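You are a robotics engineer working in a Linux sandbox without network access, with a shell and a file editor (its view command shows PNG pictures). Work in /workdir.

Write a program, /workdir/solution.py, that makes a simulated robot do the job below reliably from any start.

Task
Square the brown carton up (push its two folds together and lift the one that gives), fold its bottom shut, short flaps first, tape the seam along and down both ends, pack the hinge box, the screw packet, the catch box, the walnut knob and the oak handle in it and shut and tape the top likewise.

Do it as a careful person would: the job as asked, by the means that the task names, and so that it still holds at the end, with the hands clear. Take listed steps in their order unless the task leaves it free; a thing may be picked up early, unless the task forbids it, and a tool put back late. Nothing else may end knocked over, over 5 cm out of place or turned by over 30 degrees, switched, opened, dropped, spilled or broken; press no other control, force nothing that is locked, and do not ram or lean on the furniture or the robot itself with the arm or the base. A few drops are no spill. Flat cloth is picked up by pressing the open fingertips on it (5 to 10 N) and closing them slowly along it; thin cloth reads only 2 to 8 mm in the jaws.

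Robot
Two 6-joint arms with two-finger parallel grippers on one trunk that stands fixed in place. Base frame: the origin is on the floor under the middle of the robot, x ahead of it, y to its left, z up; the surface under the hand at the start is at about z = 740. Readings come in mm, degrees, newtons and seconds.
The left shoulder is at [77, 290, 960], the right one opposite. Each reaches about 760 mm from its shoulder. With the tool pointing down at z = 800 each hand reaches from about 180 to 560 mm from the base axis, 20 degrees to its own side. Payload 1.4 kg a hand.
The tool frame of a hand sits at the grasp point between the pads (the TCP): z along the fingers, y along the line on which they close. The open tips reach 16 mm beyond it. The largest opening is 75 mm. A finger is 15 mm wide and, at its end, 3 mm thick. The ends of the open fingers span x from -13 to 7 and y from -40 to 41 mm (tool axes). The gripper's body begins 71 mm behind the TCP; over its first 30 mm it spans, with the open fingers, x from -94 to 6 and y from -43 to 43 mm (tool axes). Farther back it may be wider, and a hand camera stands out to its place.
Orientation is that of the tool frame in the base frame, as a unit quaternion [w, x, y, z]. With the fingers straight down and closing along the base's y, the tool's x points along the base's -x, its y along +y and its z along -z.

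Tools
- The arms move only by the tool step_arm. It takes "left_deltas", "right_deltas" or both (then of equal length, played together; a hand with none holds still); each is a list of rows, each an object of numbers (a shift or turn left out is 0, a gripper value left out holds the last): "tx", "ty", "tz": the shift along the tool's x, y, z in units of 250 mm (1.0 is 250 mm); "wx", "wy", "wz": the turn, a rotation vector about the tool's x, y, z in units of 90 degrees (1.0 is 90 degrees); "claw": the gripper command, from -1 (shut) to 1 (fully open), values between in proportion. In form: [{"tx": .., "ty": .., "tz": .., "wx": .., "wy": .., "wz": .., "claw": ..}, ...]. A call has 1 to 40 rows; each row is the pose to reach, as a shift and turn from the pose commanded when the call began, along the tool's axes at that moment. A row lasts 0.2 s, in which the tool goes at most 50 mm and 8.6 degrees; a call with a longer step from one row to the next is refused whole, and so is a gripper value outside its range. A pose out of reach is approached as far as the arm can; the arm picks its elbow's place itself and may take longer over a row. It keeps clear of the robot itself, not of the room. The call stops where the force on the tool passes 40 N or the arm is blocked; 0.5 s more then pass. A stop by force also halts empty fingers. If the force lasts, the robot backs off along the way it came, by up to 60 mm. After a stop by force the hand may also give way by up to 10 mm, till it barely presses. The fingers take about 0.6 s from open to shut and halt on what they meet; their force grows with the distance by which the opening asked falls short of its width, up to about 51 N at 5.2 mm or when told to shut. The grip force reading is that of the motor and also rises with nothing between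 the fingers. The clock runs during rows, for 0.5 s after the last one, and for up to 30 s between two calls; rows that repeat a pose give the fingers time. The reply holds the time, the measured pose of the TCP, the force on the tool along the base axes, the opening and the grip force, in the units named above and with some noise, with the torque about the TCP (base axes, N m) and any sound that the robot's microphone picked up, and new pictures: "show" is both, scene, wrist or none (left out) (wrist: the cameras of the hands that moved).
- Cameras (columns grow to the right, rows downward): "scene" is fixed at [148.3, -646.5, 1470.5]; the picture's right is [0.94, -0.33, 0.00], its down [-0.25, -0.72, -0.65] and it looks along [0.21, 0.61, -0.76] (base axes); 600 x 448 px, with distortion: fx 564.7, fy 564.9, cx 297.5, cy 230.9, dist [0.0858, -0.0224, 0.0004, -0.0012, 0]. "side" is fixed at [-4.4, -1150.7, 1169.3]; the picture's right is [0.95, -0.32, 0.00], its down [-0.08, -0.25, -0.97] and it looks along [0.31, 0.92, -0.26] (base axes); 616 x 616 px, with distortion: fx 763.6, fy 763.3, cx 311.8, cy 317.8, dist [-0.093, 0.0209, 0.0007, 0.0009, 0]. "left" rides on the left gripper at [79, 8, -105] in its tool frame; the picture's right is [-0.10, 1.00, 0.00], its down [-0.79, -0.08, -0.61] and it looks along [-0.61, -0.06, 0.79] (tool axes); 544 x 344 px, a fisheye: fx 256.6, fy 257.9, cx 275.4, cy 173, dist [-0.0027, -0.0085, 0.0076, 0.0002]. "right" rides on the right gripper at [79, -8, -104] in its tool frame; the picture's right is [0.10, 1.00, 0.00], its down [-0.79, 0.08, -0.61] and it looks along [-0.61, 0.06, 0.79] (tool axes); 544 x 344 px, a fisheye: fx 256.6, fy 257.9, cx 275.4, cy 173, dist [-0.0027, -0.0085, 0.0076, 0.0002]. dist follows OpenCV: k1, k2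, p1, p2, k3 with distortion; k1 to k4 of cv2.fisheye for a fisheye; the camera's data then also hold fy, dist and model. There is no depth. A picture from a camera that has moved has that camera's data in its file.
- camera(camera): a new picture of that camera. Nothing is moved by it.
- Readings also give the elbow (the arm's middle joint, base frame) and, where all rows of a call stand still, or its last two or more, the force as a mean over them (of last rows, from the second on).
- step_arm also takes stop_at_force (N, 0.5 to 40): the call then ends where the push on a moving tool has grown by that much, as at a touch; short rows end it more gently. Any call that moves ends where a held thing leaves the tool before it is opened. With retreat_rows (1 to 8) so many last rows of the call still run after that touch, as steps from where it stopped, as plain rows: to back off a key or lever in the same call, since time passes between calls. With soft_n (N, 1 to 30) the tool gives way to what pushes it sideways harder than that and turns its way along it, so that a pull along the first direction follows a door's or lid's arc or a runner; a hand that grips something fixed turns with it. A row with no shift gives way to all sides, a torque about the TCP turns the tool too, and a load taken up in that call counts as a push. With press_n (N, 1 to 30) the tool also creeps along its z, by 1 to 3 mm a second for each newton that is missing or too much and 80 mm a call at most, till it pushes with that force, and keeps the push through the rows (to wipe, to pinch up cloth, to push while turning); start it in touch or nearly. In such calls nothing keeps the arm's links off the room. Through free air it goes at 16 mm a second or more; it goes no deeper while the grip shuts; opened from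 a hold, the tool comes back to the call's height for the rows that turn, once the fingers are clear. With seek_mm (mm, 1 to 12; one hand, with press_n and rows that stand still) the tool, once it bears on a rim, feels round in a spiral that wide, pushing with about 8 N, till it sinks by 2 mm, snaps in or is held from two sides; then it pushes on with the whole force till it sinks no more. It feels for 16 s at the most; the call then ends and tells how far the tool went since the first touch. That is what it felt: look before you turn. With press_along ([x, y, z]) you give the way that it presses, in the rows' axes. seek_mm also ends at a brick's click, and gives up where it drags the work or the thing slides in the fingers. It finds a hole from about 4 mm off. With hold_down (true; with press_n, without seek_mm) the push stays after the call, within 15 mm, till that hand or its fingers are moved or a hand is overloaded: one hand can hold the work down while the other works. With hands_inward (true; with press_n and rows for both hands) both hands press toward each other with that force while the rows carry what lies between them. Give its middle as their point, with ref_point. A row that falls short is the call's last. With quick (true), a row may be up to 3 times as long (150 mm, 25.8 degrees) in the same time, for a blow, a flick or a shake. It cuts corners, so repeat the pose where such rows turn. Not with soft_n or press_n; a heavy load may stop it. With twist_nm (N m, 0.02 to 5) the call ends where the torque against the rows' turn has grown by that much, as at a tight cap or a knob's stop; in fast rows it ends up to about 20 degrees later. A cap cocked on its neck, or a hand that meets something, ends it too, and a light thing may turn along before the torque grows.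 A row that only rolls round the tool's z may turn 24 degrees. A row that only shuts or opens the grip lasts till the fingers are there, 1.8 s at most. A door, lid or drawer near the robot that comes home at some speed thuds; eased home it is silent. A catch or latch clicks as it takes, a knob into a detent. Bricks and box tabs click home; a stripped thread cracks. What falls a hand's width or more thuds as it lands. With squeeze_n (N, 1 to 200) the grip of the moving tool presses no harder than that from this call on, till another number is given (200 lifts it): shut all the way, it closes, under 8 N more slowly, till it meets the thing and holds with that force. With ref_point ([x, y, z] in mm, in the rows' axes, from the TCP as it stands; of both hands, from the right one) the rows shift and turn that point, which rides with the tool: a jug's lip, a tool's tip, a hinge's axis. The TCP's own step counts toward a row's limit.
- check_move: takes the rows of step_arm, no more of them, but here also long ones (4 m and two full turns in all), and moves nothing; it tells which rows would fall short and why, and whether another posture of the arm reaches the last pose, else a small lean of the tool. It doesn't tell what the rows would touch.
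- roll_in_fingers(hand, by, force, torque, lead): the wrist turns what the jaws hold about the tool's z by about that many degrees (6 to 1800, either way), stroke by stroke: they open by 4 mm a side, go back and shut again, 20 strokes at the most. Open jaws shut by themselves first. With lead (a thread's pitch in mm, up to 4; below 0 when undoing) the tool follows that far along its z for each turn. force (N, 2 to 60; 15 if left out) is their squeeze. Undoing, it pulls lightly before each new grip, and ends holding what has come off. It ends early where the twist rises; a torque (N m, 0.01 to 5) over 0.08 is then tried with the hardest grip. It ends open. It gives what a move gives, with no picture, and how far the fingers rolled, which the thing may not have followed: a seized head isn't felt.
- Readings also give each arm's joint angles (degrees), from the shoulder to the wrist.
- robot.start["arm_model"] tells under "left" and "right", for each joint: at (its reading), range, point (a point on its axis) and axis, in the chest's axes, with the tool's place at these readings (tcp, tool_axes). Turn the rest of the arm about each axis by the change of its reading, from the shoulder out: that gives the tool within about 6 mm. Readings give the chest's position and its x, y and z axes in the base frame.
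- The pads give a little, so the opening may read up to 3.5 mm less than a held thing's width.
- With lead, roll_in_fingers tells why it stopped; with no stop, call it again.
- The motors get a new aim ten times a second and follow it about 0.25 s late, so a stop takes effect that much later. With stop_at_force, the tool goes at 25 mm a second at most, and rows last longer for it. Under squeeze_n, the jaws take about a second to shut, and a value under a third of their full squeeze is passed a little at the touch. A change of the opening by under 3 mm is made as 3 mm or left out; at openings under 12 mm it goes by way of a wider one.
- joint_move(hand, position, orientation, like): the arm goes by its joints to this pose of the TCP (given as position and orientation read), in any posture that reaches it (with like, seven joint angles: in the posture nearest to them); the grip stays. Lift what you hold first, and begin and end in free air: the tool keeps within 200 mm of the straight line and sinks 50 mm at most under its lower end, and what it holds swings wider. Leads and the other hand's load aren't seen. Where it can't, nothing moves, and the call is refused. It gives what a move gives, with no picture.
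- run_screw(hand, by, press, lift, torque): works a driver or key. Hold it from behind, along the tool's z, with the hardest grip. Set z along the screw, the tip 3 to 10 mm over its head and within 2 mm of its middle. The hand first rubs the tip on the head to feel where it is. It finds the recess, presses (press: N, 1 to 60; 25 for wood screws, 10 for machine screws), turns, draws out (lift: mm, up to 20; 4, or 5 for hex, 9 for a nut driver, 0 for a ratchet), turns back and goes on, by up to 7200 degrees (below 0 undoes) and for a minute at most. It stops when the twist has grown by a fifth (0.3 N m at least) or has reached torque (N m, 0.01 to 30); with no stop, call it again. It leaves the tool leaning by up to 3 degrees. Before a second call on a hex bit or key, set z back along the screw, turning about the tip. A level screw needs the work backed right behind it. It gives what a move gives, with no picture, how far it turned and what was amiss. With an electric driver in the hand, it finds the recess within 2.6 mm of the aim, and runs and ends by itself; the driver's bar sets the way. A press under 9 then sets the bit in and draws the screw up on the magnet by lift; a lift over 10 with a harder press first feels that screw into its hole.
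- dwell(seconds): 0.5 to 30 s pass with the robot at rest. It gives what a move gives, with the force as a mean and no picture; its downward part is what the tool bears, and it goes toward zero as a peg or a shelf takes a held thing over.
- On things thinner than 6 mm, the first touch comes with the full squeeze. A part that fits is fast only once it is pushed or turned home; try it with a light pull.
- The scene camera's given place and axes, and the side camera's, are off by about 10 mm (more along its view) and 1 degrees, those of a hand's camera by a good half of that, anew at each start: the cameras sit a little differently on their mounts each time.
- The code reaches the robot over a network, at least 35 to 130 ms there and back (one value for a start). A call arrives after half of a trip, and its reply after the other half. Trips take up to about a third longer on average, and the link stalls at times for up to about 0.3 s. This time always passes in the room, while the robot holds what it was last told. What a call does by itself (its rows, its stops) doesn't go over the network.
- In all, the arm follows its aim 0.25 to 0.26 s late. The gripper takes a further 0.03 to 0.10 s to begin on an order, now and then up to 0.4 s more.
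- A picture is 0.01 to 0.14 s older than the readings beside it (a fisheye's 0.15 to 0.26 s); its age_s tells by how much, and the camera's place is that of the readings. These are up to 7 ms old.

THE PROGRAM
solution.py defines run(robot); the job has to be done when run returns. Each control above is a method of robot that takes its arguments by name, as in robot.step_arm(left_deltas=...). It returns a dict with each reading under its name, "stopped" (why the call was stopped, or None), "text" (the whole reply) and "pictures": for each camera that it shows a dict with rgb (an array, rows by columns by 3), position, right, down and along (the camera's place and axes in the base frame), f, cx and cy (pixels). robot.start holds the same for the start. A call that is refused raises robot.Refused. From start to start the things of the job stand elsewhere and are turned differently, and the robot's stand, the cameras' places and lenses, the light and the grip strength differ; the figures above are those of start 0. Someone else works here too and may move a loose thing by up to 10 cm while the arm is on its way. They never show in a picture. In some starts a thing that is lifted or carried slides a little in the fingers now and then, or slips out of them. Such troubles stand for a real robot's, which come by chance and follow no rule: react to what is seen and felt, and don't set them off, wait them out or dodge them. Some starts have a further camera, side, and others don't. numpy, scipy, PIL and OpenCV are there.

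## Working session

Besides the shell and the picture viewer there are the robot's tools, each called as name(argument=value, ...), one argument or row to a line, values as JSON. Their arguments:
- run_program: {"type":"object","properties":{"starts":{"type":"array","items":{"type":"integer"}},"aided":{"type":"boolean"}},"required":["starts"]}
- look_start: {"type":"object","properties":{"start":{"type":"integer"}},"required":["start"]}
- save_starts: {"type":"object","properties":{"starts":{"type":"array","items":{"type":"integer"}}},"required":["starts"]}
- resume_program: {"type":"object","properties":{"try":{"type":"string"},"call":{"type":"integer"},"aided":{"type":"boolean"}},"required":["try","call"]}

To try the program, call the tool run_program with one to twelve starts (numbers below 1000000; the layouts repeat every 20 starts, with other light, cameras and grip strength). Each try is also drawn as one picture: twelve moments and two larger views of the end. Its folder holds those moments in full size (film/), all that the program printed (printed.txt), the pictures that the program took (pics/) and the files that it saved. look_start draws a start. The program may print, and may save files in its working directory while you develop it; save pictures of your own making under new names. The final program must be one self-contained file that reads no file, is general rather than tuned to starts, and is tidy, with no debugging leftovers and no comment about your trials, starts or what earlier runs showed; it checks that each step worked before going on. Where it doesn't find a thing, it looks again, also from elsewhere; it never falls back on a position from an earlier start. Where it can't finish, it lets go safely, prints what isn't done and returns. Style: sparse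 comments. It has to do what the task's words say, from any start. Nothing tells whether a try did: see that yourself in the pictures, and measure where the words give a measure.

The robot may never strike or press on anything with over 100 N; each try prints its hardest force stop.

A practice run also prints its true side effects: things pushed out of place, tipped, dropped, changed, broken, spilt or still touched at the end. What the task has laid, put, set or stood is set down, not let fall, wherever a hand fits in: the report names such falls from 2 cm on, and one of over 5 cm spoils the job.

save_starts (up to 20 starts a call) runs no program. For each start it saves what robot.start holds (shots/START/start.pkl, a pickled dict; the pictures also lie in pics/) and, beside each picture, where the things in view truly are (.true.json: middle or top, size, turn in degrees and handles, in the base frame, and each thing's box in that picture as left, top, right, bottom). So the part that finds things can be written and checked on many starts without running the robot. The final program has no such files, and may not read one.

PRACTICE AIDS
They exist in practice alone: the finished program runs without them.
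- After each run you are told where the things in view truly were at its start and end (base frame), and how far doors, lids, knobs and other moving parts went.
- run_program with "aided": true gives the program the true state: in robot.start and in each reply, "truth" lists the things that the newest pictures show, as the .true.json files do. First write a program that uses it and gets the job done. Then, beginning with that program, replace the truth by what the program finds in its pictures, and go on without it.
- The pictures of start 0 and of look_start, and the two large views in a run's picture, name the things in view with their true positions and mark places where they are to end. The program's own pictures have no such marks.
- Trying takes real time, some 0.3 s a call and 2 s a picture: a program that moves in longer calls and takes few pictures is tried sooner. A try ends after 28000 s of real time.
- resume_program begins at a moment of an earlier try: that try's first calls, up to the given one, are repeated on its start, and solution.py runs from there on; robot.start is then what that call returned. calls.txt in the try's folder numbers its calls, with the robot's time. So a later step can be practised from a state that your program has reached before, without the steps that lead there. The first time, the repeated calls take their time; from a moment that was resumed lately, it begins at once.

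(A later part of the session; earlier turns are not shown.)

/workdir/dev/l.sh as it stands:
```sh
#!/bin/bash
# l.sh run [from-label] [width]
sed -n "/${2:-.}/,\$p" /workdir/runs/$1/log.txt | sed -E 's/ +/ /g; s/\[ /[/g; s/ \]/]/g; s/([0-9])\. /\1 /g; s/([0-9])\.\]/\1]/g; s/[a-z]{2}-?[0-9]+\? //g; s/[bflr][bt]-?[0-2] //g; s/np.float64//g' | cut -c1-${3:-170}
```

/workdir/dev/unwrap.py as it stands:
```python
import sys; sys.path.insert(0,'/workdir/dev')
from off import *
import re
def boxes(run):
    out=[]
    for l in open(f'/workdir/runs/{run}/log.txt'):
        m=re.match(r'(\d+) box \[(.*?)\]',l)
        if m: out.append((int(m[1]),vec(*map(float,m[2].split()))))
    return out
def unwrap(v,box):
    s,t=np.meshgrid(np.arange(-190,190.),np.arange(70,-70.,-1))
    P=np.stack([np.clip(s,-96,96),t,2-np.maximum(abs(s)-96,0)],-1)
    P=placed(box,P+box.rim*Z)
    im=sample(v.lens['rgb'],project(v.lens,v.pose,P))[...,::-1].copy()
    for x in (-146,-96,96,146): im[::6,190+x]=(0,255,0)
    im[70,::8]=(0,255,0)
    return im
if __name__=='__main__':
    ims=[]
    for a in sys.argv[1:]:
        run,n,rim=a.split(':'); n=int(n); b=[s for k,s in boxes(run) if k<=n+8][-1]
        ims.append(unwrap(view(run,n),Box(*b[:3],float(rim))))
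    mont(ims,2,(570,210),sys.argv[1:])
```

run_program(
  starts=[0,2,3,4,10],
  aided=true,
)

```text
start 0: the program ran to its end; ended at 1104 s after 460 calls; force stops 0; side effects: fit knob was dropped, not set down; picture: runs/070_start0/film.png
truly, at the start (base frame, mm): brown carton middle [326.0, -127.0, 742.0], turned -79.0 degrees; hinge box middle [421.0, 144.0, 761.0], turned -81.0 degrees; brown carton inside top [284.0, -135.0, 808.0], turned -79.0 degrees; screw packet middle [331.0, 116.0, 763.0], turned -70.0 degrees; catch box middle [307.0, 216.0, 759.0], turned -77.0 degrees; walnut knob middle [395.0, 251.0, 765.0], turned -165.0 degrees; oak handle middle [327.0, 321.0, 760.0], turned -159.0 degrees; fittings board middle [354.0, 220.0, 744.0], turned -165.0 degrees; brown carton left wall middle [320.0, -97.0, 748.0], turned to 2.0 degrees (shut 90.0, open 0.0); brown carton left bottom flap middle [244.0, -112.0, 748.0], turned to 0.0 degrees (shut 90.0, open 0.0); brown carton front bottom flap middle [246.0, -142.0, 742.0], turned to 0.0 degrees (shut 90.0, open 0.0); brown carton back wall middle [349.0, -255.0, 750.0], turned to 178.0 degrees (shut 90.0, open 0.0); brown carton back bottom flap middle [269.0, -270.0, 750.0], turned to 0.0 degrees (shut 90.0, open 0.0); brown carton left top flap middle [396.0, -83.0, 748.0], turned to 0.0 degrees (shut 90.0, open 0.0); brown carton front top flap middle [406.0, -112.0, 742.0], turned to 0.0 degrees (shut 90.0, open 0.0); brown carton right wall middle [355.0, -285.0, 744.0], turned to 2.0 degrees (shut 90.0, open 0.0)
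truly, at the end (base frame, mm): brown carton middle [460.0, -86.0, 790.0], turned -49.0 degrees; hinge box middle [391.0, -145.0, 757.0], turned 39.0 degrees; brown carton inside top [409.0, -130.0, 748.0], turned -49.0 degrees; screw packet middle [432.0, -200.0, 768.0], turned 39.0 degrees; catch box middle [307.0, 216.0, 759.0], turned -77.0 degrees; walnut knob middle [388.0, -134.0, 787.0], turned -110.0 degrees; oak handle middle [327.0, 321.0, 760.0], turned -159.0 degrees; brown carton back top flap middle [360.0, -174.0, 871.0], turned to 0.8 degrees (shut 90.0, open 0.0); brown carton left top flap middle [347.0, -58.0, 867.0], turned to 1.1 degrees (shut 90.0, open 0.0); brown carton right top flap middle [473.0, -203.0, 867.0], turned to 0.8 degrees (shut 90.0, open 0.0); brown carton front top flap middle [462.0, -84.0, 871.0], turned to -5.2 degrees (shut 90.0, open 0.0); brown carton back wall middle [359.0, -175.0, 790.0], turned to 90.6 degrees (shut 90.0, open 0.0); brown carton right wall middle [473.0, -204.0, 790.0], turned to 89.4 degrees (shut 90.0, open 0.0); brown carton left wall middle [346.0, -57.0, 790.0], turned to 89.4 degrees (shut 90.0, open 0.0); brown carton back bottom flap middle [384.0, -153.0, 742.0], turned to 91.1 degrees (shut 90.0, open 0.0); brown carton right bottom flap middle [451.0, -179.0, 751.0], turned to 100.0 degrees (shut 90.0, open 0.0)
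truly, parts that move: brown carton left wall turns from 90 (shut) to 0 (open) degrees: 2 at the start, 2 to 135 on the way, 89.4 at the end; brown carton left bottom flap turns from 90 (shut) to 0 (open) degrees: 0 at the start, 0 to 168.5 on the way, 102.3 at the end; brown carton front bottom flap turns from 90 (shut) to 0 (open) degrees: 0 at the start, 0 to 91.3 on the way, 91.2 at the end; brown carton back wall turns from 90 (shut) to 0 (open) degrees: 178 at the start, 45 to 178 on the way, 90.6 at the end; brown carton back bottom flap turns from 90 (shut) to 0 (open) degrees: 0 at the start, -18.6 to 91.2 on the way, 91.1 at the end; brown carton left top flap turns from 90 (shut) to 0 (open) degrees: 0 at the start, 0 to 3 on the way, 1.1 at the end; brown carton front top flap turns from 90 (shut) to 0 (open) degrees: 0 at the start, -13.2 to 6.2 on the way, -5.2 at the end; brown carton right wall turns from 90 (shut) to 0 (open) degrees: 2 at the start, 2 to 135 on the way, 89.4 at the end
FAILED 376 pack the walnut knob a pose is out of the left arm's reach
FAILED 401 pack the walnut knob the walnut knob was not found
FAILED 424 pack the walnut knob the walnut knob was not found
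FAILED 447 pack the walnut knob the walnut knob was not found
FAILED 459 END could not pack the walnut knob

start 2: the program ran to its end; ended at 843 s after 339 calls; force stops 0; side effects: none; picture: runs/070_start2/film.png
truly, at the start (base frame, mm): brown carton middle [403.0, -121.0, 742.0], turned -77.0 degrees; hinge box middle [443.0, 331.0, 761.0], turned 74.0 degrees; brown carton inside top [362.0, -131.0, 808.0], turned -77.0 degrees; screw packet middle [536.0, 320.0, 763.0], turned 85.0 degrees; catch box middle [516.0, 219.0, 759.0], turned 78.0 degrees; walnut knob middle [421.0, 223.0, 765.0], turned -10.0 degrees; oak handle middle [454.0, 131.0, 760.0], turned -4.0 degrees; brown carton left bottom flap middle [320.0, -109.0, 748.0], turned to 0.0 degrees (shut 90.0, open 0.0); brown carton front bottom flap middle [323.0, -139.0, 742.0], turned to 0.0 degrees (shut 90.0, open 0.0); brown carton left wall middle [396.0, -92.0, 748.0], turned to 2.0 degrees (shut 90.0, open 0.0); brown carton left top flap middle [471.0, -74.0, 748.0], turned to 0.0 degrees (shut 90.0, open 0.0); brown carton back bottom flap middle [353.0, -266.0, 750.0], turned to 0.0 degrees (shut 90.0, open 0.0); brown carton front top flap middle [482.0, -103.0, 742.0], turned to 0.0 degrees (shut 90.0, open 0.0); brown carton back wall middle [432.0, -248.0, 750.0], turned to 178.0 degrees (shut 90.0, open 0.0); brown carton right bottom flap middle [363.0, -294.0, 744.0], turned to -0.0 degrees (shut 90.0, open 0.0); brown carton right wall middle [439.0, -277.0, 744.0], turned to 2.0 degrees (shut 90.0, open 0.0)
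truly, at the end (base frame, mm): brown carton middle [473.0, -41.0, 790.0], turned -45.0 degrees; hinge box middle [417.0, -106.0, 757.0], turned 45.0 degrees; brown carton inside top [426.0, -87.0, 748.0], turned -45.0 degrees; screw packet middle [454.0, -152.0, 767.0], turned 43.0 degrees; catch box middle [551.0, 191.0, 759.0], turned 64.0 degrees; walnut knob middle [382.0, -72.0, 771.0], turned 49.0 degrees; oak handle middle [454.0, 131.0, 760.0], turned -4.0 degrees; fittings board middle [472.0, 235.0, 744.0], turned -10.0 degrees; brown carton front top flap middle [476.0, -38.0, 871.0], turned to -7.0 degrees (shut 90.0, open 0.0); brown carton left top flap middle [360.0, -22.0, 867.0], turned to 1.1 degrees (shut 90.0, open 0.0); brown carton left wall middle [360.0, -21.0, 790.0], turned to 87.0 degrees (shut 90.0, open 0.0); brown carton front bottom flap middle [450.0, -64.0, 742.0], turned to 90.5 degrees (shut 90.0, open 0.0); brown carton left bottom flap middle [384.0, -43.0, 750.0], turned to 96.9 degrees (shut 90.0, open 0.0); brown carton right top flap middle [496.0, -159.0, 867.0], turned to 0.0 degrees (shut 90.0, open 0.0); brown carton right bottom flap middle [472.0, -136.0, 750.0], turned to 96.8 degrees (shut 90.0, open 0.0); brown carton right wall middle [496.0, -159.0, 790.0], turned to 87.0 degrees (shut 90.0, open 0.0)
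truly, parts that move: brown carton left bottom flap turns from 90 (shut) to 0 (open) degrees: 0 at the start, 0 to 165.9 on the way, 96.9 at the end; brown carton front bottom flap turns from 90 (shut) to 0 (open) degrees: 0 at the start, 0 to 90.7 on the way, 90.5 at the end; brown carton left wall turns from 90 (shut) to 0 (open) degrees: 2 at the start, 2 to 135 on the way, 87 at the end; brown carton left top flap turns from 90 (shut) to 0 (open) degrees: 0 at the start, 0 to 4.7 on the way, 1.1 at the end; brown carton back bottom flap turns from 90 (shut) to 0 (open) degrees: 0 at the start, -19 to 90.8 on the way, 90.5 at the end; brown carton front top flap turns from 90 (shut) to 0 (open) degrees: 0 at the start, -14.5 to 1.7 on the way, -7 at the end; brown carton back wall turns from 90 (shut) to 0 (open) degrees: 178 at the start, 45 to 178 on the way, 93 at the end; brown carton right bottom flap turns from 90 (shut) to 0 (open) degrees: -0 at the start, -0 to 167.9 on the way, 96.8 at the end
FAILED 335 pack the catch box a move was refused: row 1 steps farther than a row can; noth
FAILED 337 END what the left hand held slipped out

start 3: the program ran to its end; ended at 1072 s after 427 calls; force stops 0; side effects: fit board was pushed out of place; picture: runs/070_start3/film.png
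truly, at the start (base frame, mm): brown carton middle [397.0, -117.0, 742.0], turned -92.0 degrees; hinge box middle [420.0, 314.0, 761.0], turned 48.0 degrees; brown carton inside top [354.0, -115.0, 808.0], turned -92.0 degrees; screw packet middle [499.0, 263.0, 763.0], turned 59.0 degrees; catch box middle [436.0, 181.0, 759.0], turned 52.0 degrees; walnut knob middle [353.0, 226.0, 765.0], turned -36.0 degrees; oak handle middle [342.0, 129.0, 760.0], turned -30.0 degrees; fittings board middle [404.0, 214.0, 744.0], turned -36.0 degrees; brown carton left bottom flap middle [320.0, -84.0, 748.0], turned to 0.0 degrees (shut 90.0, open 0.0); brown carton front bottom flap middle [315.0, -114.0, 742.0], turned to 0.0 degrees (shut 90.0, open 0.0); brown carton left wall middle [397.0, -87.0, 748.0], turned to 2.0 degrees (shut 90.0, open 0.0); brown carton back bottom flap middle [311.0, -244.0, 750.0], turned to 0.0 degrees (shut 90.0, open 0.0); brown carton right bottom flap middle [314.0, -274.0, 744.0], turned to -0.0 degrees (shut 90.0, open 0.0); brown carton back wall middle [393.0, -246.0, 750.0], turned to 178.0 degrees (shut 90.0, open 0.0); brown carton left top flap middle [475.0, -89.0, 748.0], turned to 0.0 degrees (shut 90.0, open 0.0); brown carton right wall middle [392.0, -277.0, 744.0], turned to 2.0 degrees (shut 90.0, open 0.0)
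truly, at the end (base frame, mm): brown carton middle [321.0, 151.0, 790.0], turned -60.0 degrees; hinge box middle [240.0, 109.0, 757.0], turned 30.0 degrees; screw packet middle [269.0, 51.0, 762.0], turned 30.0 degrees; catch box middle [240.0, 108.0, 781.0], turned 30.0 degrees; oak handle middle [228.0, 149.0, 760.0], turned 33.0 degrees; brown carton right top flap middle [311.0, 35.0, 867.0], turned to 7.7 degrees (shut 90.0, open 0.0); brown carton front top flap middle [293.0, 135.0, 844.0], turned to 79.0 degrees (shut 90.0, open 0.0); brown carton back top flap middle [237.0, 96.0, 836.0], turned to 93.8 degrees (shut 90.0, open 0.0); brown carton right wall middle [313.0, 31.0, 790.0], turned to 87.1 degrees (shut 90.0, open 0.0); brown carton left top flap middle [212.0, 207.0, 866.0], turned to -16.6 degrees (shut 90.0, open 0.0); brown carton back wall middle [209.0, 79.0, 790.0], turned to 92.9 degrees (shut 90.0, open 0.0); brown carton right bottom flap middle [295.0, 59.0, 746.0], turned to 89.9 degrees (shut 90.0, open 0.0); brown carton front bottom flap middle [293.0, 135.0, 742.0], turned to 90.2 degrees (shut 90.0, open 0.0); brown carton left wall middle [217.0, 199.0, 790.0], turned to 87.1 degrees (shut 90.0, open 0.0); brown carton back bottom flap middle [237.0, 96.0, 742.0], turned to 90.2 degrees (shut 90.0, open 0.0); carton leaflet middle [705.0, -176.0, 873.0], turned -92.0 degrees
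truly, parts that move: brown carton left bottom flap turns from 90 (shut) to 0 (open) degrees: 0 at the start, 0 to 166.3 on the way, 89.9 at the end; brown carton front bottom flap turns from 90 (shut) to 0 (open) degrees: 0 at the start, -1.5 to 90.7 on the way, 90.2 at the end; brown carton left wall turns from 90 (shut) to 0 (open) degrees: 2 at the start, 2 to 135 on the way, 87.1 at the end; brown carton back bottom flap turns from 90 (shut) to 0 (open) degrees: 0 at the start, -22.7 to 90.7 on the way, 90.2 at the end; brown carton right bottom flap turns from 90 (shut) to 0 (open) degrees: -0 at the start, -0 to 167.1 on the way, 89.9 at the end; brown carton back wall turns from 90 (shut) to 0 (open) degrees: 178 at the start, 45 to 178 on the way, 92.9 at the end; brown carton left top flap turns from 90 (shut) to 0 (open) degrees: 0 at the start, -39.7 to 3.7 on the way, -16.6 at the end; brown carton right wall turns from 90 (shut) to 0 (open) degrees: 2 at the start, 2 to 135 on the way, 87.1 at the end
FAILED 414 tape the top the carton does not rest as it should
FAILED 426 END the carton was not found

start 4: the program ran to its end; ended at 282 s after 148 calls; force stops 4, the hardest at 43 N; side effects: none; picture: runs/070_start4/film.png
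truly, at the start (base frame, mm): brown carton middle [357.0, -202.0, 742.0], turned -98.0 degrees; hinge box middle [494.0, 306.0, 761.0], turned 52.0 degrees; brown carton inside top [315.0, -196.0, 808.0], turned -98.0 degrees; screw packet middle [576.0, 261.0, 763.0], turned 63.0 degrees; catch box middle [520.0, 175.0, 759.0], turned 56.0 degrees; walnut knob middle [434.0, 214.0, 765.0], turned -32.0 degrees; oak handle middle [430.0, 116.0, 760.0], turned -26.0 degrees; brown carton left bottom flap middle [284.0, -162.0, 748.0], turned to 0.0 degrees (shut 90.0, open 0.0); brown carton left wall middle [361.0, -172.0, 748.0], turned to 2.0 degrees (shut 90.0, open 0.0); brown carton front bottom flap middle [276.0, -191.0, 742.0], turned to 0.0 degrees (shut 90.0, open 0.0); brown carton left top flap middle [438.0, -183.0, 748.0], turned to 0.0 degrees (shut 90.0, open 0.0); brown carton front top flap middle [438.0, -213.0, 742.0], turned to 0.0 degrees (shut 90.0, open 0.0); brown carton back bottom flap middle [259.0, -320.0, 750.0], turned to 0.0 degrees (shut 90.0, open 0.0); brown carton back wall middle [339.0, -331.0, 750.0], turned to 178.0 degrees (shut 90.0, open 0.0); brown carton right bottom flap middle [258.0, -350.0, 744.0], turned to -0.0 degrees (shut 90.0, open 0.0); brown carton right wall middle [335.0, -361.0, 744.0], turned to 2.0 degrees (shut 90.0, open 0.0)
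truly, at the end (base frame, mm): hinge box middle [494.0, 306.0, 761.0], turned 52.0 degrees; brown carton inside top [337.0, -109.0, 808.0], turned -85.0 degrees; screw packet middle [576.0, 261.0, 763.0], turned 63.0 degrees; catch box middle [520.0, 175.0, 759.0], turned 56.0 degrees; walnut knob middle [434.0, 214.0, 765.0], turned -32.0 degrees; oak handle middle [430.0, 116.0, 760.0], turned -26.0 degrees; brown carton left wall middle [377.0, -76.0, 748.0], turned to 2.0 degrees (shut 90.0, open 0.0); brown carton right wall middle [393.0, -266.0, 744.0], turned to 2.0 degrees (shut 90.0, open 0.0); brown carton left top flap middle [454.0, -69.0, 748.0], turned to -0.0 degrees (shut 90.0, open 0.0); brown carton left bottom flap middle [300.0, -82.0, 748.0], turned to 0.2 degrees (shut 90.0, open 0.0); brown carton right bottom flap middle [315.0, -272.0, 744.0], turned to 0.1 degrees (shut 90.0, open 0.0); brown carton back wall middle [390.0, -235.0, 750.0], turned to 178.0 degrees (shut 90.0, open 0.0); blue tape gun middle [334.0, -498.0, 769.0], turned -17.0 degrees; brown carton right top flap middle [470.0, -259.0, 744.0], turned to -0.0 degrees (shut 90.0, open 0.0); brown carton front top flap middle [460.0, -99.0, 742.0], turned to 0.4 degrees (shut 90.0, open 0.0); brown carton front bottom flap middle [298.0, -113.0, 742.0], turned to 0.2 degrees (shut 90.0, open 0.0)
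truly, parts that move: brown carton left bottom flap turns from 90 (shut) to 0 (open) degrees: 0 at the start, 0 to 0.2 on the way, 0.2 at the end; brown carton left wall turns from 90 (shut) to 0 (open) degrees: 2 at the start, 2 to 2 on the way, 2 at the end; brown carton front bottom flap turns from 90 (shut) to 0 (open) degrees: 0 at the start, 0 to 0.2 on the way, 0.2 at the end; brown carton left top flap turns from 90 (shut) to 0 (open) degrees: 0 at the start, 0 to 0.2 on the way, -0 at the end; brown carton front top flap turns from 90 (shut) to 0 (open) degrees: 0 at the start, 0 to 0.4 on the way, 0.4 at the end; brown carton back bottom flap turns from 90 (shut) to 0 (open) degrees: 0 at the start, 0 to 0.2 on the way, 0.2 at the end; brown carton back wall turns from 90 (shut) to 0 (open) degrees: 178 at the start, 178 to 178 on the way, 178 at the end; brown carton right bottom flap turns from 90 (shut) to 0 (open) degrees: -0 at the start, -0 to 0.1 on the way, 0.1 at the end
FAILED 70 square the carton a move ended early: stopped in row 5 (left hand): the force 
FAILED 90 square the carton a move ended early: stopped in row 4 (left hand): the force 
FAILED 110 square the carton a move ended early: stopped in row 5 (left hand): the force 
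FAILED 144 square the carton a move ended early: stopped in row 3 (left hand): the force 
FAILED 147 END could not square the carton

start 10: the program ran to its end; ended at 946 s after 392 calls; force stops 0; side effects: none; picture: runs/070_start10/film.png
truly, at the start (base frame, mm): brown carton middle [390.0, -185.0, 742.0], turned -111.0 degrees; hinge box middle [609.0, 149.0, 761.0], turned -39.0 degrees; brown carton inside top [350.0, -169.0, 808.0], turned -111.0 degrees; screw packet middle [562.0, 67.0, 763.0], turned -28.0 degrees; catch box middle [476.0, 125.0, 759.0], turned -35.0 degrees; walnut knob middle [517.0, 210.0, 765.0], turned -123.0 degrees; oak handle middle [420.0, 216.0, 760.0], turned -117.0 degrees; brown carton left bottom flap middle [329.0, -128.0, 748.0], turned to 0.0 degrees (shut 90.0, open 0.0); brown carton front bottom flap middle [314.0, -155.0, 742.0], turned to 0.0 degrees (shut 90.0, open 0.0); brown carton back bottom flap middle [266.0, -276.0, 750.0], turned to 0.0 degrees (shut 90.0, open 0.0); brown carton left wall middle [401.0, -157.0, 748.0], turned to 2.0 degrees (shut 90.0, open 0.0); brown carton back wall middle [342.0, -306.0, 750.0], turned to 178.0 degrees (shut 90.0, open 0.0); brown carton right bottom flap middle [259.0, -305.0, 744.0], turned to -0.0 degrees (shut 90.0, open 0.0); fittings board middle [508.0, 159.0, 744.0], turned -123.0 degrees; brown carton right wall middle [331.0, -334.0, 744.0], turned to 2.0 degrees (shut 90.0, open 0.0); brown carton left top flap middle [473.0, -185.0, 748.0], turned to 0.0 degrees (shut 90.0, open 0.0)
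truly, at the end (base frame, mm): brown carton middle [473.0, -20.0, 790.0], turned -46.0 degrees; hinge box middle [422.0, -83.0, 757.0], turned 43.0 degrees; brown carton inside top [425.0, -66.0, 748.0], turned -46.0 degrees; screw packet middle [457.0, -132.0, 762.0], turned 44.0 degrees; catch box middle [412.0, -81.0, 781.0], turned 44.0 degrees; walnut knob middle [363.0, -30.0, 764.0], turned -69.0 degrees; oak handle middle [406.0, -70.0, 791.0], turned -137.0 degrees; brown carton left wall middle [360.0, 1.0, 790.0], turned to 87.0 degrees (shut 90.0, open 0.0); brown carton left top flap middle [384.0, -22.0, 834.0], turned to 90.0 degrees (shut 90.0, open 0.0); fittings board middle [508.0, 159.0, 744.0], turned -123.0 degrees; brown carton front top flap middle [449.0, -43.0, 838.0], turned to 90.4 degrees (shut 90.0, open 0.0); blue tape gun middle [455.0, -599.0, 769.0], turned 1.0 degrees; brown carton left bottom flap middle [384.0, -22.0, 746.0], turned to 90.0 degrees (shut 90.0, open 0.0); brown carton back top flap middle [405.0, -95.0, 838.0], turned to 90.3 degrees (shut 90.0, open 0.0); brown carton back wall middle [382.0, -118.0, 790.0], turned to 93.0 degrees (shut 90.0, open 0.0); brown carton right top flap middle [470.0, -116.0, 834.0], turned to 90.0 degrees (shut 90.0, open 0.0)
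truly, parts that move: brown carton left bottom flap turns from 90 (shut) to 0 (open) degrees: 0 at the start, 0 to 165.7 on the way, 90 at the end; brown carton front bottom flap turns from 90 (shut) to 0 (open) degrees: 0 at the start, -0.8 to 90.7 on the way, 90.3 at the end; brown carton back bottom flap turns from 90 (shut) to 0 (open) degrees: 0 at the start, -22.6 to 90.7 on the way, 90.2 at the end; brown carton left wall turns from 90 (shut) to 0 (open) degrees: 2 at the start, 2 to 135 on the way, 87 at the end; brown carton back wall turns from 90 (shut) to 0 (open) degrees: 178 at the start, 45 to 178 on the way, 93 at the end; brown carton right bottom flap turns from 90 (shut) to 0 (open) degrees: -0 at the start, -0 to 167.6 on the way, 89.9 at the end; brown carton right wall turns from 90 (shut) to 0 (open) degrees: 2 at the start, 2 to 135 on the way, 87 at the end; brown carton left top flap turns from 90 (shut) to 0 (open) degrees: 0 at the start, -0.6 to 144.5 on the way, 90 at the end
```

```bash
cd /workdir; dev/l.sh 070_start4 "## square" 200 | grep -v "push 1[08]" | head -32
```

```text
42 ## square the carton 104
47 flat [356.6 -211.2 -98.4] 0.88 | C[357, -202, 742] y-98 t0 lw2 rw2 
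47 room to square -24.19
47 flat goal [380 -110 -88] 13.27
47 stances [(30, 0, 0, 14), (-15, 0, 80, 7)]
52 floor 9.07 1.18 [2.8 0.4 4] [-1.6 0.2 4.1]
60 flat [373 -118.7 -84.9] 0.96 | C[374, -113, 742] y-85 t0 lw2 rw2 
64 floor 6.42 2.10 [-1.6 4.1 7.5] [3.8 -3.2 5.7]
67 push 4.50 [337 3.1 -5.7] -0.50 [-1.7 20.1 14.9] [-0.1 -14.4 3.8] | C[376, -121, 742] y-85 t0 lw2 rw2 
70 > stopped in row 5 (left hand): the force on the tool passed its limit at 41 N (the readings are from after the stop); the commanded pose is now the measured one
70 FAILED square the carton a move ended early: stopped in row 5 (left hand): the force on the tool passed its limit at 41 N (the readings are from after the stop); the commanded pose is now the measu
71 failed | C[376, -122, 742] y-84 t0 lw2 rw2 
73 ## square the carton 181
80 flat [371.7 -118 -84] 0.80 | C[373, -111, 742] y-84 t0? lw2 rw2 
80 room to square 10.13
84 floor 6.81 2.43 [-0.6 4.9 7.8] [0 -0.4 4.5]
87 push 4.50 [337.6 4.2 -6] -0.74 [-0.4 19.7 14.5] [-0.5 -12.4 2.4] | C[373, -111, 742] y-84 t0? lw2 rw2 
90 > stopped in row 4 (left hand): the force on the tool passed its limit at 40 N (the readings are from after the stop); the commanded pose is now the measured one
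90 FAILED square the carton a move ended early: stopped in row 4 (left hand): the force on the tool passed its limit at 40 N (the readings are from after the stop); the commanded pose is now the measu
91 failed | C[373, -111, 742] y-84 t0? lw2 rw2 
93 ## square the carton 227
100 flat [370.8 -119.8 -83.3] 0.82 | C[373, -111, 742] y-84 t0? lw2 rw2 
100 room to square 6.96
104 floor 7.27 2.53 [-1.2 4.8 7.4] [2.6 -4.3 6.8]
107 push 4.50 [337.6 3.8 -5.8] -0.48 [-0.1 20.7 14.1] [3.7 -18.7 3] | C[373, -111, 742] y-84 t0? lw2 rw2 
110 > stopped in row 5 (left hand): the force on the tool passed its limit at 42 N (the readings are from after the stop); the commanded pose is now the measured one
110 FAILED square the carton a move ended early: stopped in row 5 (left hand): the force on the tool passed its limit at 42 N (the readings are from after the stop); the commanded pose is now the meas
111 failed | C[373, -111, 742] y-84 t0? lw2 rw2 
113 ## square the carton 268
120 flat [370.9 -119.3 -82.5] 0.97 | C[372, -113, 742] y-82 t0 lw2 rw2 
120 room to square 4.26
120 flat goal [380 -110 -88] 13.27
```

```bash
cd /workdir && dev/l.sh 070_start0 "## pack" 190 | grep -v "grasp\|room to" | head -36; echo; dev/l.sh 070_start2 "## pack the catch" 230
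```

```text
332 ## pack the screw packet 1176
335 close [325.8 113.6 111.6 8.2] 1.00 0.96 | [331, 116, 763] -70 t0
337 held 39.60 [-0.6 -0.3 0]
342 lower 16 [-1.1 -1.4 13.4] [1.4 -3.2 1.5]
343 lower 10 [-0.3 -4.3 12.6] [1.6 -3.7 4.7]
344 lower 5 [2.1 -5.6 12.5] [-0.7 0.5 6.4]
351 box [406.4 -132 -49.1 -0.1 -5.3 -0 29.8 1.4] 0.95 | [409.5 -130.5] -49.2 | C[460, -86, 790] y-49 t90 bb91 lb103 ft-5 lw89 rw89 
351 | [432, -200, 768] 39 t10
351 ## pack the hinge box 1233
354 close [415.3 144.4 98.5 7.3] 1.00 1.00 | [421, 144, 761] -81 t0
356 held 41.60 [-0.7 -0.1 0.5]
360 lower 16 [-0.4 -1.1 15.3] [2.8 -3.1 0.3]
361 lower 10 [-1.5 -2.6 13.4] [0.7 -1.9 4.1]
362 lower 5 [-1.6 -5.5 12.2] [0.6 -1.8 6.9]
369 box [406.2 -132 -49.1 0.2 -4.2 0.6 29.8 1.9] 0.94 | [409.5 -130.5] -49.2 | C[460, -86, 790] y-49 t90 lb102 rb100 ft-5 lw89 rw89 
369 | [432, -200, 768] 39 t10 | [391, -145, 757] 39 t1
369 ## pack the walnut knob 1284
372 close [387.6 253.4 -12.3 7.8] 0.87 0.94 | [395, 251, 765] -165 t0
374 held 36.80 [-0.5 -0.4 0.3]
376 FAILED pack the walnut knob a pose is out of the left arm's reach [('pack', 1645), ('glide', 645), ('order', 634)]
377 failed | C[460, -86, 790] y-49 t90 bb91 lb102 ft-5 lw89 rw89 
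379 > heard: thud
390 identify {Form(rim=162, lying=False): (array([406.2, -131.1, -49.2, 0.9, 86.8, 69.9, 89.8, 79.4]), (0.8275862068965517)), Form(rim=99, lying=True): (array([399.1, -73.6, 40.3, -2.2, -2.5
390 ## pack the walnut knob 1334
393 walnut knob [295.5 308.9 -3.3 6.7] 0.43 0.42 | [388, -134, 787] -110 t1
393 walnut knob [346.3 327.4 -4.7 7.5] 0.39 0.37 | [388, -134, 787] -110 t1
395 walnut knob [293.3 306.8 -25.4 6.9] 0.52 0.43 | [388, -134, 787] -110 t1
395 walnut knob [332.8 332.9 -14.5 8.1] 0.37 0.38 | [388, -134, 787] -110 t1
399 walnut knob [347.7 332.9 5 6.7] 0.50 0.49 | [388, -134, 787] -110 t1
401 FAILED pack the walnut knob the walnut knob was not found [('pack', 1639), ('pick', 1610)]
402 failed | C[460, -86, 790] y-49 t90 lw89 
413 identify {Form(rim=162, lying=False): (array([405.9, -132.6, -48.8, -0.2, 87.6, 77 , 87.6, 78.5]), (0.8623188405797102)), Form(rim=99, lying=True): (array([394.9, -83.1, 40.3, 5.2, -3 , 
413 ## pack the walnut knob 1388
424 FAILED pack the walnut knob the walnut knob was not found [('pack', 1639), ('pick', 1610)]
425 failed | C[460, -86, 790] y-49 t90 lb102 ft-5 lw89 
436 identify {Form(rim=162, lying=False): (array([405.7, -133.4, -48.5, -0.4, 87.5, 75.7, 87.9, 78.7]), (0.8940298507462686)), Form(rim=99, lying=True): (array([440 , -103.2, -48.4, -1.4, 3.

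328 ## pack the catch box 1137
329 grasp catch box [78 12 0] 26.11
331 close [514.7 219.3 77.2 2.5] 0.79 0.83 | [516, 219, 759] 78 t0
331 grasp catch box [77.2 12 0] 23.42
333 held 31.10 [0.1 0.7 -0.3]
335 > heard: thud ; stopped in row 5 (left hand): the held thing left the tool; the commanded pose is now the measured one
335 FAILED pack the catch box a move was refused: row 1 steps farther than a row can; nothing moved [('pack', 1644), ('travel', 777), ('glide', 656), ('play', 671)]
336 failed | C[473, -41, 790] y-45 t90 fb90 lb97 rb97 ft-7 lw87 rw87 
337 FAILED END what the left hand held slipped out [('work', 1724), ('recover', 1706), ('let_go', 1699), ('settle', 698), ('glide', 656), ('play', 682)]
338 failed | C[473, -41, 790] y-45 t90 fb90 lb97 rb97 ft-7 lw87 rw87 
```

```bash
cd /workdir && dev/l.sh 070_start3 "## pack the oak" 200 | grep -v "grasp\|room to\|lower\|close" | head -24; echo; grep -h "calibrated" runs/070_start*/log.txt | cut -c1-120; grep "identify" runs/070_start0/log.txt | head -1 | sed -E 's/ +/ /g; s/np.float64//g; s/array//g' | cut -c1-420; grep -h " tape \[" runs/070_*/log.txt | sed -E 's/\.[0-9]?//g; s/ +/ /g'
```

```text
334 ## pack the oak handle 1167
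339 held 17.60 [0.7 -0.5 1.1]
351 box [422.8 -88.1 -46 3.2 -0.5 1.2 25 1.2] 0.93 | [426.5 -85] -46.5 | C[473, -36, 790] y-46 t90 bb90 rb96 ft-9 lw87 rw87 
351 | [450, -149, 766] 44 t6 | [406, -98, 757] 43 t1 | [361, -46, 767] 21 t7 | [407, -101, 781] 44 t1 | [386, -63, 766] 44 t7
351 ## fold the long top flaps 1218
356 pressed [-18.1 21.2 -12.9] [-3.1 -34.4 -5.9] [1.1 -2.2 4.6] [1 1.6 6.4] | C[472, -37, 790] y-46 t90 bb90 fb90 lb95 bt113 ft114 lw87 
362 box [423.7 -88.1 -44.5 1.1 49.6 -1.8 49.4 0.2] 0.94 | [426 -85] -46.3 | C[472, -37, 790] y-46 t90 bb90 lb95 rb95 bt66 ft67 lw87 rw87 
362 ## tape the top 1268
365 gun [412 -526.8 18.1] 0.81 0.83 | [411, -522, 769] 19 t0
367 gun held 21.80 [-0.9 -0.2 0.6]
374 over [-83 -4 -15.3] [0.9 -1 15.7] [131.5 3 -41.8] [-0.1 -0.2 -3.1] | C[470, -34, 796] y-46 t90 bb90 fb90 lb92 bt118 ft115 lt-40 lw87 
375 > heard: rip
376 press [-88.8 -3 -20.1] [0.9 0.8 13.7] [103.3 2.2 -43.5] [6 -4.1 -3] | C[466, -31, 803] y-47 t90 bb90 fb90 lb92 bt122 ft121 lt-34 lw87 
378 up [-102.7 -1.4 -30.2] [1.1 -0.6 7.9] [87.9 -0.5 -4.4] [2.8 -2.4 -4.7] | C[456, -23, 818] y-48 t91 bb90 fb90 lb92 bt130 ft130 lt-20 lw87 
379 > heard: rip
380 top [-111.9 1.3 -34.9] [-0.6 -0.2 10.1] [73.4 -48.6 -11.9] [5.9 -4.9 0] | C[445, -28, 820] y-56 t92 bb90 fb90 lb92 bt133 ft134 lt-20 lw87 
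381 > heard: rip
384 end [-2.3 25.5 -46.4] [0.9 -0.1 -0.3] [-109.6 -9.9 -23.1] [0.7 -4.1 -2.5] | C[321, 151, 790] y-60 t90 bb90 rb90 bt94 ft79 lt-17 rt12 lw87 rw87 
385 > heard: snap
386 down [-2.3 25.5 -46.4] [1.4 -0.3 -0.2] [-59.6 -33.6 -7.5] [0.3 -2.1 4.6] | C[321, 151, 790] y-60 t90 bb90 rb90 bt94 ft79 lt-17 rt19 lw87 rw87 
391 cut [-2.2 25.4 -46.4] [0.7 0.7 1.1] [-50.8 -25.2 -52.9] [-0.1 0.6 -5.2] | C[321, 151, 790] y-60 t90 bb90 fb90 rb90 bt94 ft79 rt6 rw87 
398 gun laid [-1.2 1.6 -0.7]
405 box [287.1 64.8 -62.1 4.8 90 91.9 89.1 91.6] 0.24 | [265 115] -60.3 | C[321, 151, 790] y-60 t90 bb90 fb90 lb90 rb90 bt94 ft79 lt-17 rt8 lw87 rw87 
414 box [281.7 73.1 -59.9 0.6 87.5 80.3 98 80.2] 0.26 | [265 115] -60.3 | C[321, 151, 790] y-60 t90 bb90 fb90 rb90 bt94 ft79 lt-17 rt8 lw87 rw87 

39 calibrated [ 321.4 -127.3  -79. ] 0.94 [ 3.5  0.5 -0.4  2.4  2.5  0. ] | C[326, -127, 742] y-79 t0 bb0 fb0 lb0? rb-0 
38 calibrated [ 386.  -182.6 -112. ] 0.90 [-0.3  0.3  2.   1.8 -2.1 -3.1] | C[390, -185, 742] y-111 t0 bb0 fb0 lb0 rb-0 
39 calibrated [ 399.9 -123.1  -77.1] 0.98 [ 0.  -0.9  1.7 -2.9  0.7  0.4] | C[403, -121, 742] y-77 t0 bb0 fb0 lb0? rb-0 
38 calibrated [ 393.  -119.6  -91.2] 0.94 [4.4 0.4 1.1 0.8 0.  0.6] | C[397, -117, 742] y-92 t0 bb0 fb0? lb0? rb-0 bt0 f
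38 calibrated [ 355.6 -209.4  -98.2] 0.88 [-2.4 -1.1 -0.3 -2.8 -2.  -0.6] | C[357, -202, 742] y-98 t0 bb0 fb0 lb0 rb-0 b
390 identify {Form(rim=162, lying=False): (([ 406.2, -131.1, -49.2, 0.9, 86.8, 69.9, 89.8, 79.4]), (0.8275862068965517)), Form(rim=99, lying=True): (([399.1, -73.6, 40.3, -2.2, -2.5, 0. , -0.2, -1. ]), (0.61082910321489)), Form(rim=99, lying=False): (([ 404.8, -130.1, -49.2, 1.2, -1.2, -0.2, -0.3, 2.7]), (0.9532374100719424))} | [ 409.5 -130.5] -49.2 | C[460, -86, 790] y-49 t90 bb91? fb91? lb102 rb100 bt1 ft-5 lt1 rt
195 tape [ 53 52 32 51 47 70 102 49 3 ]
203 tape [ 58 57 32 51 49 77 102 49 5]
248 tape [ 56 54 34 50 38 74 105 -inf -inf]
256 tape [ 61 59 34 50 43 79 109 -15 -38]
301 tape [ 61 58 36 61 49 84 107 36 28]
185 tape [117 116 109 110 110 90 87 37 39]
380 tape [119 119 101 109 101 90 79 46 50 ]
189 tape [ -0 -2 90 99 101 93 96 50 46]
197 tape [ -0 -1 90 99 101 101 103 52 53]
240 tape [104 102 97 107 96 97 94 54 45]
228 tape [ 94 91 94 105 96 100 92 53 44]
```

```bash
cd /workdir && dev/l.sh 070_start0 "## tape" 150 | grep -E "over|press|^[0-9]+ up|heard|top|box \[" | head -24 | cut -c1-135; echo; dev/l.sh 070_start2 "## tape" 150 | grep -E "end|down|cut|snap" | head -8| cut -c1-135; python3 dev/unwrap.py 070_start0:195:162 070_start0:256:162 070_start2:187:162 070_start10:185:162
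```

```text
163 over [-62.6 -2.7 3.3] [0.2 -0.6 19.6] [130.1 1.8 -43.5] [2.1 -0.9 -3.4] | C[361, -235, 854] y-48 t90 bb91 fb91 lb101 rb102 lw89 
164 > heard: rip
165 press [-62.6 -2.7 3.5] [-0.8 0.6 19.4] [108.2 1.3 -44.2] [4.9 -4.7 -3.9] | C[361, -235, 854] y-48 t90 bb91 fb91 lb101 rb102 lw89 
166 > heard: rip
167 up [-61.6 -2.9 5.1] [-0.2 0.5 20.9] [101.5 -1.4 -3.8] [2 -3.3 -5.4] | C[358, -232, 858] y-48 t90 bb91 fb91 lb101 rb102 lw89 
168 > heard: rip, rip
169 top [-62.6 -2.7 3.2] [-0.4 0.2 18.7] [32.8 1.4 13.2] [1.3 -1.5 9.5] | C[361, -235, 854] y-48 t90 bb91 fb91 lb102 rb102 lw89 
171 > heard: rip, rip, rip, rip
174 > heard: rip, rip
176 > heard: snap
191 box [405.8 -197.3 -45.7 -1 78.4 51.4 81.4 75.4] 0.80 | [410.5 -196] -45.6 | C[362, -242, 854] y-46 t90 bb91 fb91 lb102 rb102 lw89 r
216 over [-78.7 -0.6 -1.8] [-5.1 7.3 26.5] [132.1 2.5 -42.7] [2.7 -0.2 -3.5] | C[363, -244, 854] y-46 t90 bb91 fb91 lb103 rb102 lw89 
217 > heard: rip
218 press [-78.9 -0.6 -1.8] [-5.9 8.3 27.9] [112.1 4.1 -44.1] [5.4 -4.9 -3.1] | C[363, -244, 854] y-46 t90 bb91 fb91 lb103 rb102 lw89 
219 > heard: rip
220 up [-78.9 -0.6 -1.8] [-6.1 7.5 27] [112.2 -0.8 -5.5] [4.3 -3.9 -5.4] | C[363, -244, 854] y-46 t90 bb91 fb91 lb103 rb102 lw89 
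221 > heard: rip, rip
222 top [-78.4 -0.7 -1.9] [-6.4 7.7 26.9] [35.3 1.5 15.1] [2.2 -2 10.1] | C[363, -245, 854] y-46 t90 bb91 fb91 lb104 rb102 lw89 
224 > heard: rip, rip, rip, rip
227 > heard: rip, rip
229 > heard: snap
244 box [407.7 -202.1 -43.7 -1 78.4 57.8 80.6 76.5] 0.80 | [412.5 -201] -44.0 | C[366, -248, 854] y-44 t90 bb91 fb91 lb104 rb102 lw89 r
269 over [-61.5 -2.8 3.9] [-0.4 0.2 18.3] [130.6 2.4 -44.3] [1.3 -1.2 -2.7] | C[367, -251, 854] y-44 t90 bb91 fb91 lb104 rb102 lw89 
270 > heard: rip

165 end [46.6 17.4 6.2] [-0.6 0.2 17.2] [-87.8 9.2 12.7] [0.5 -1.5 6.2] | C[333, -197, 854] y-44 t90 bb91 fb91 lb100 rb100 lw87 rw87 
167 down [46.5 17.3 6.2] [-1.6 0 16.7] [-46.4 -39.9 13.5] [0 0.3 3.2] | C[333, -197, 854] y-44 t90 bb91 fb91 lb100 rb100 lw87 rw87 
172 cut [52.2 27.5 4.8] [3.6 -0.8 16.6] [-29.4 37 12.9] [-2.9 0.5 9.8] | C[333, -197, 854] y-44 t90 bb91 fb91 lb100 rb100 rw87 
175 > heard: snap
219 end [46.2 17.8 5.1] [0.3 -0.4 18.3] [-90.8 11.3 13.9] [1.7 -1 5.2] | C[328, -193, 854] y-44 t90 bb91 fb91 lb100 rb101 lw87 rw87 
221 down [46.3 17.9 5.2] [-0.1 -0.8 17.5] [-107.2 -2.9 -48.1] [-4.7 3.4 -0.6] | C[328, -193, 854] y-44 t90 bb91 fb91 lb100 rb101 lw87 r
222 > heard: snap
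223 cut [46.4 17.9 5.3] [-0.3 -0.6 17.8] [-109.6 -0 -45.6] [-3.5 4.9 -3.3] | C[328, -194, 854] y-44 t90 bb91 fb91 lb100 rb101 lw87 rw87
```

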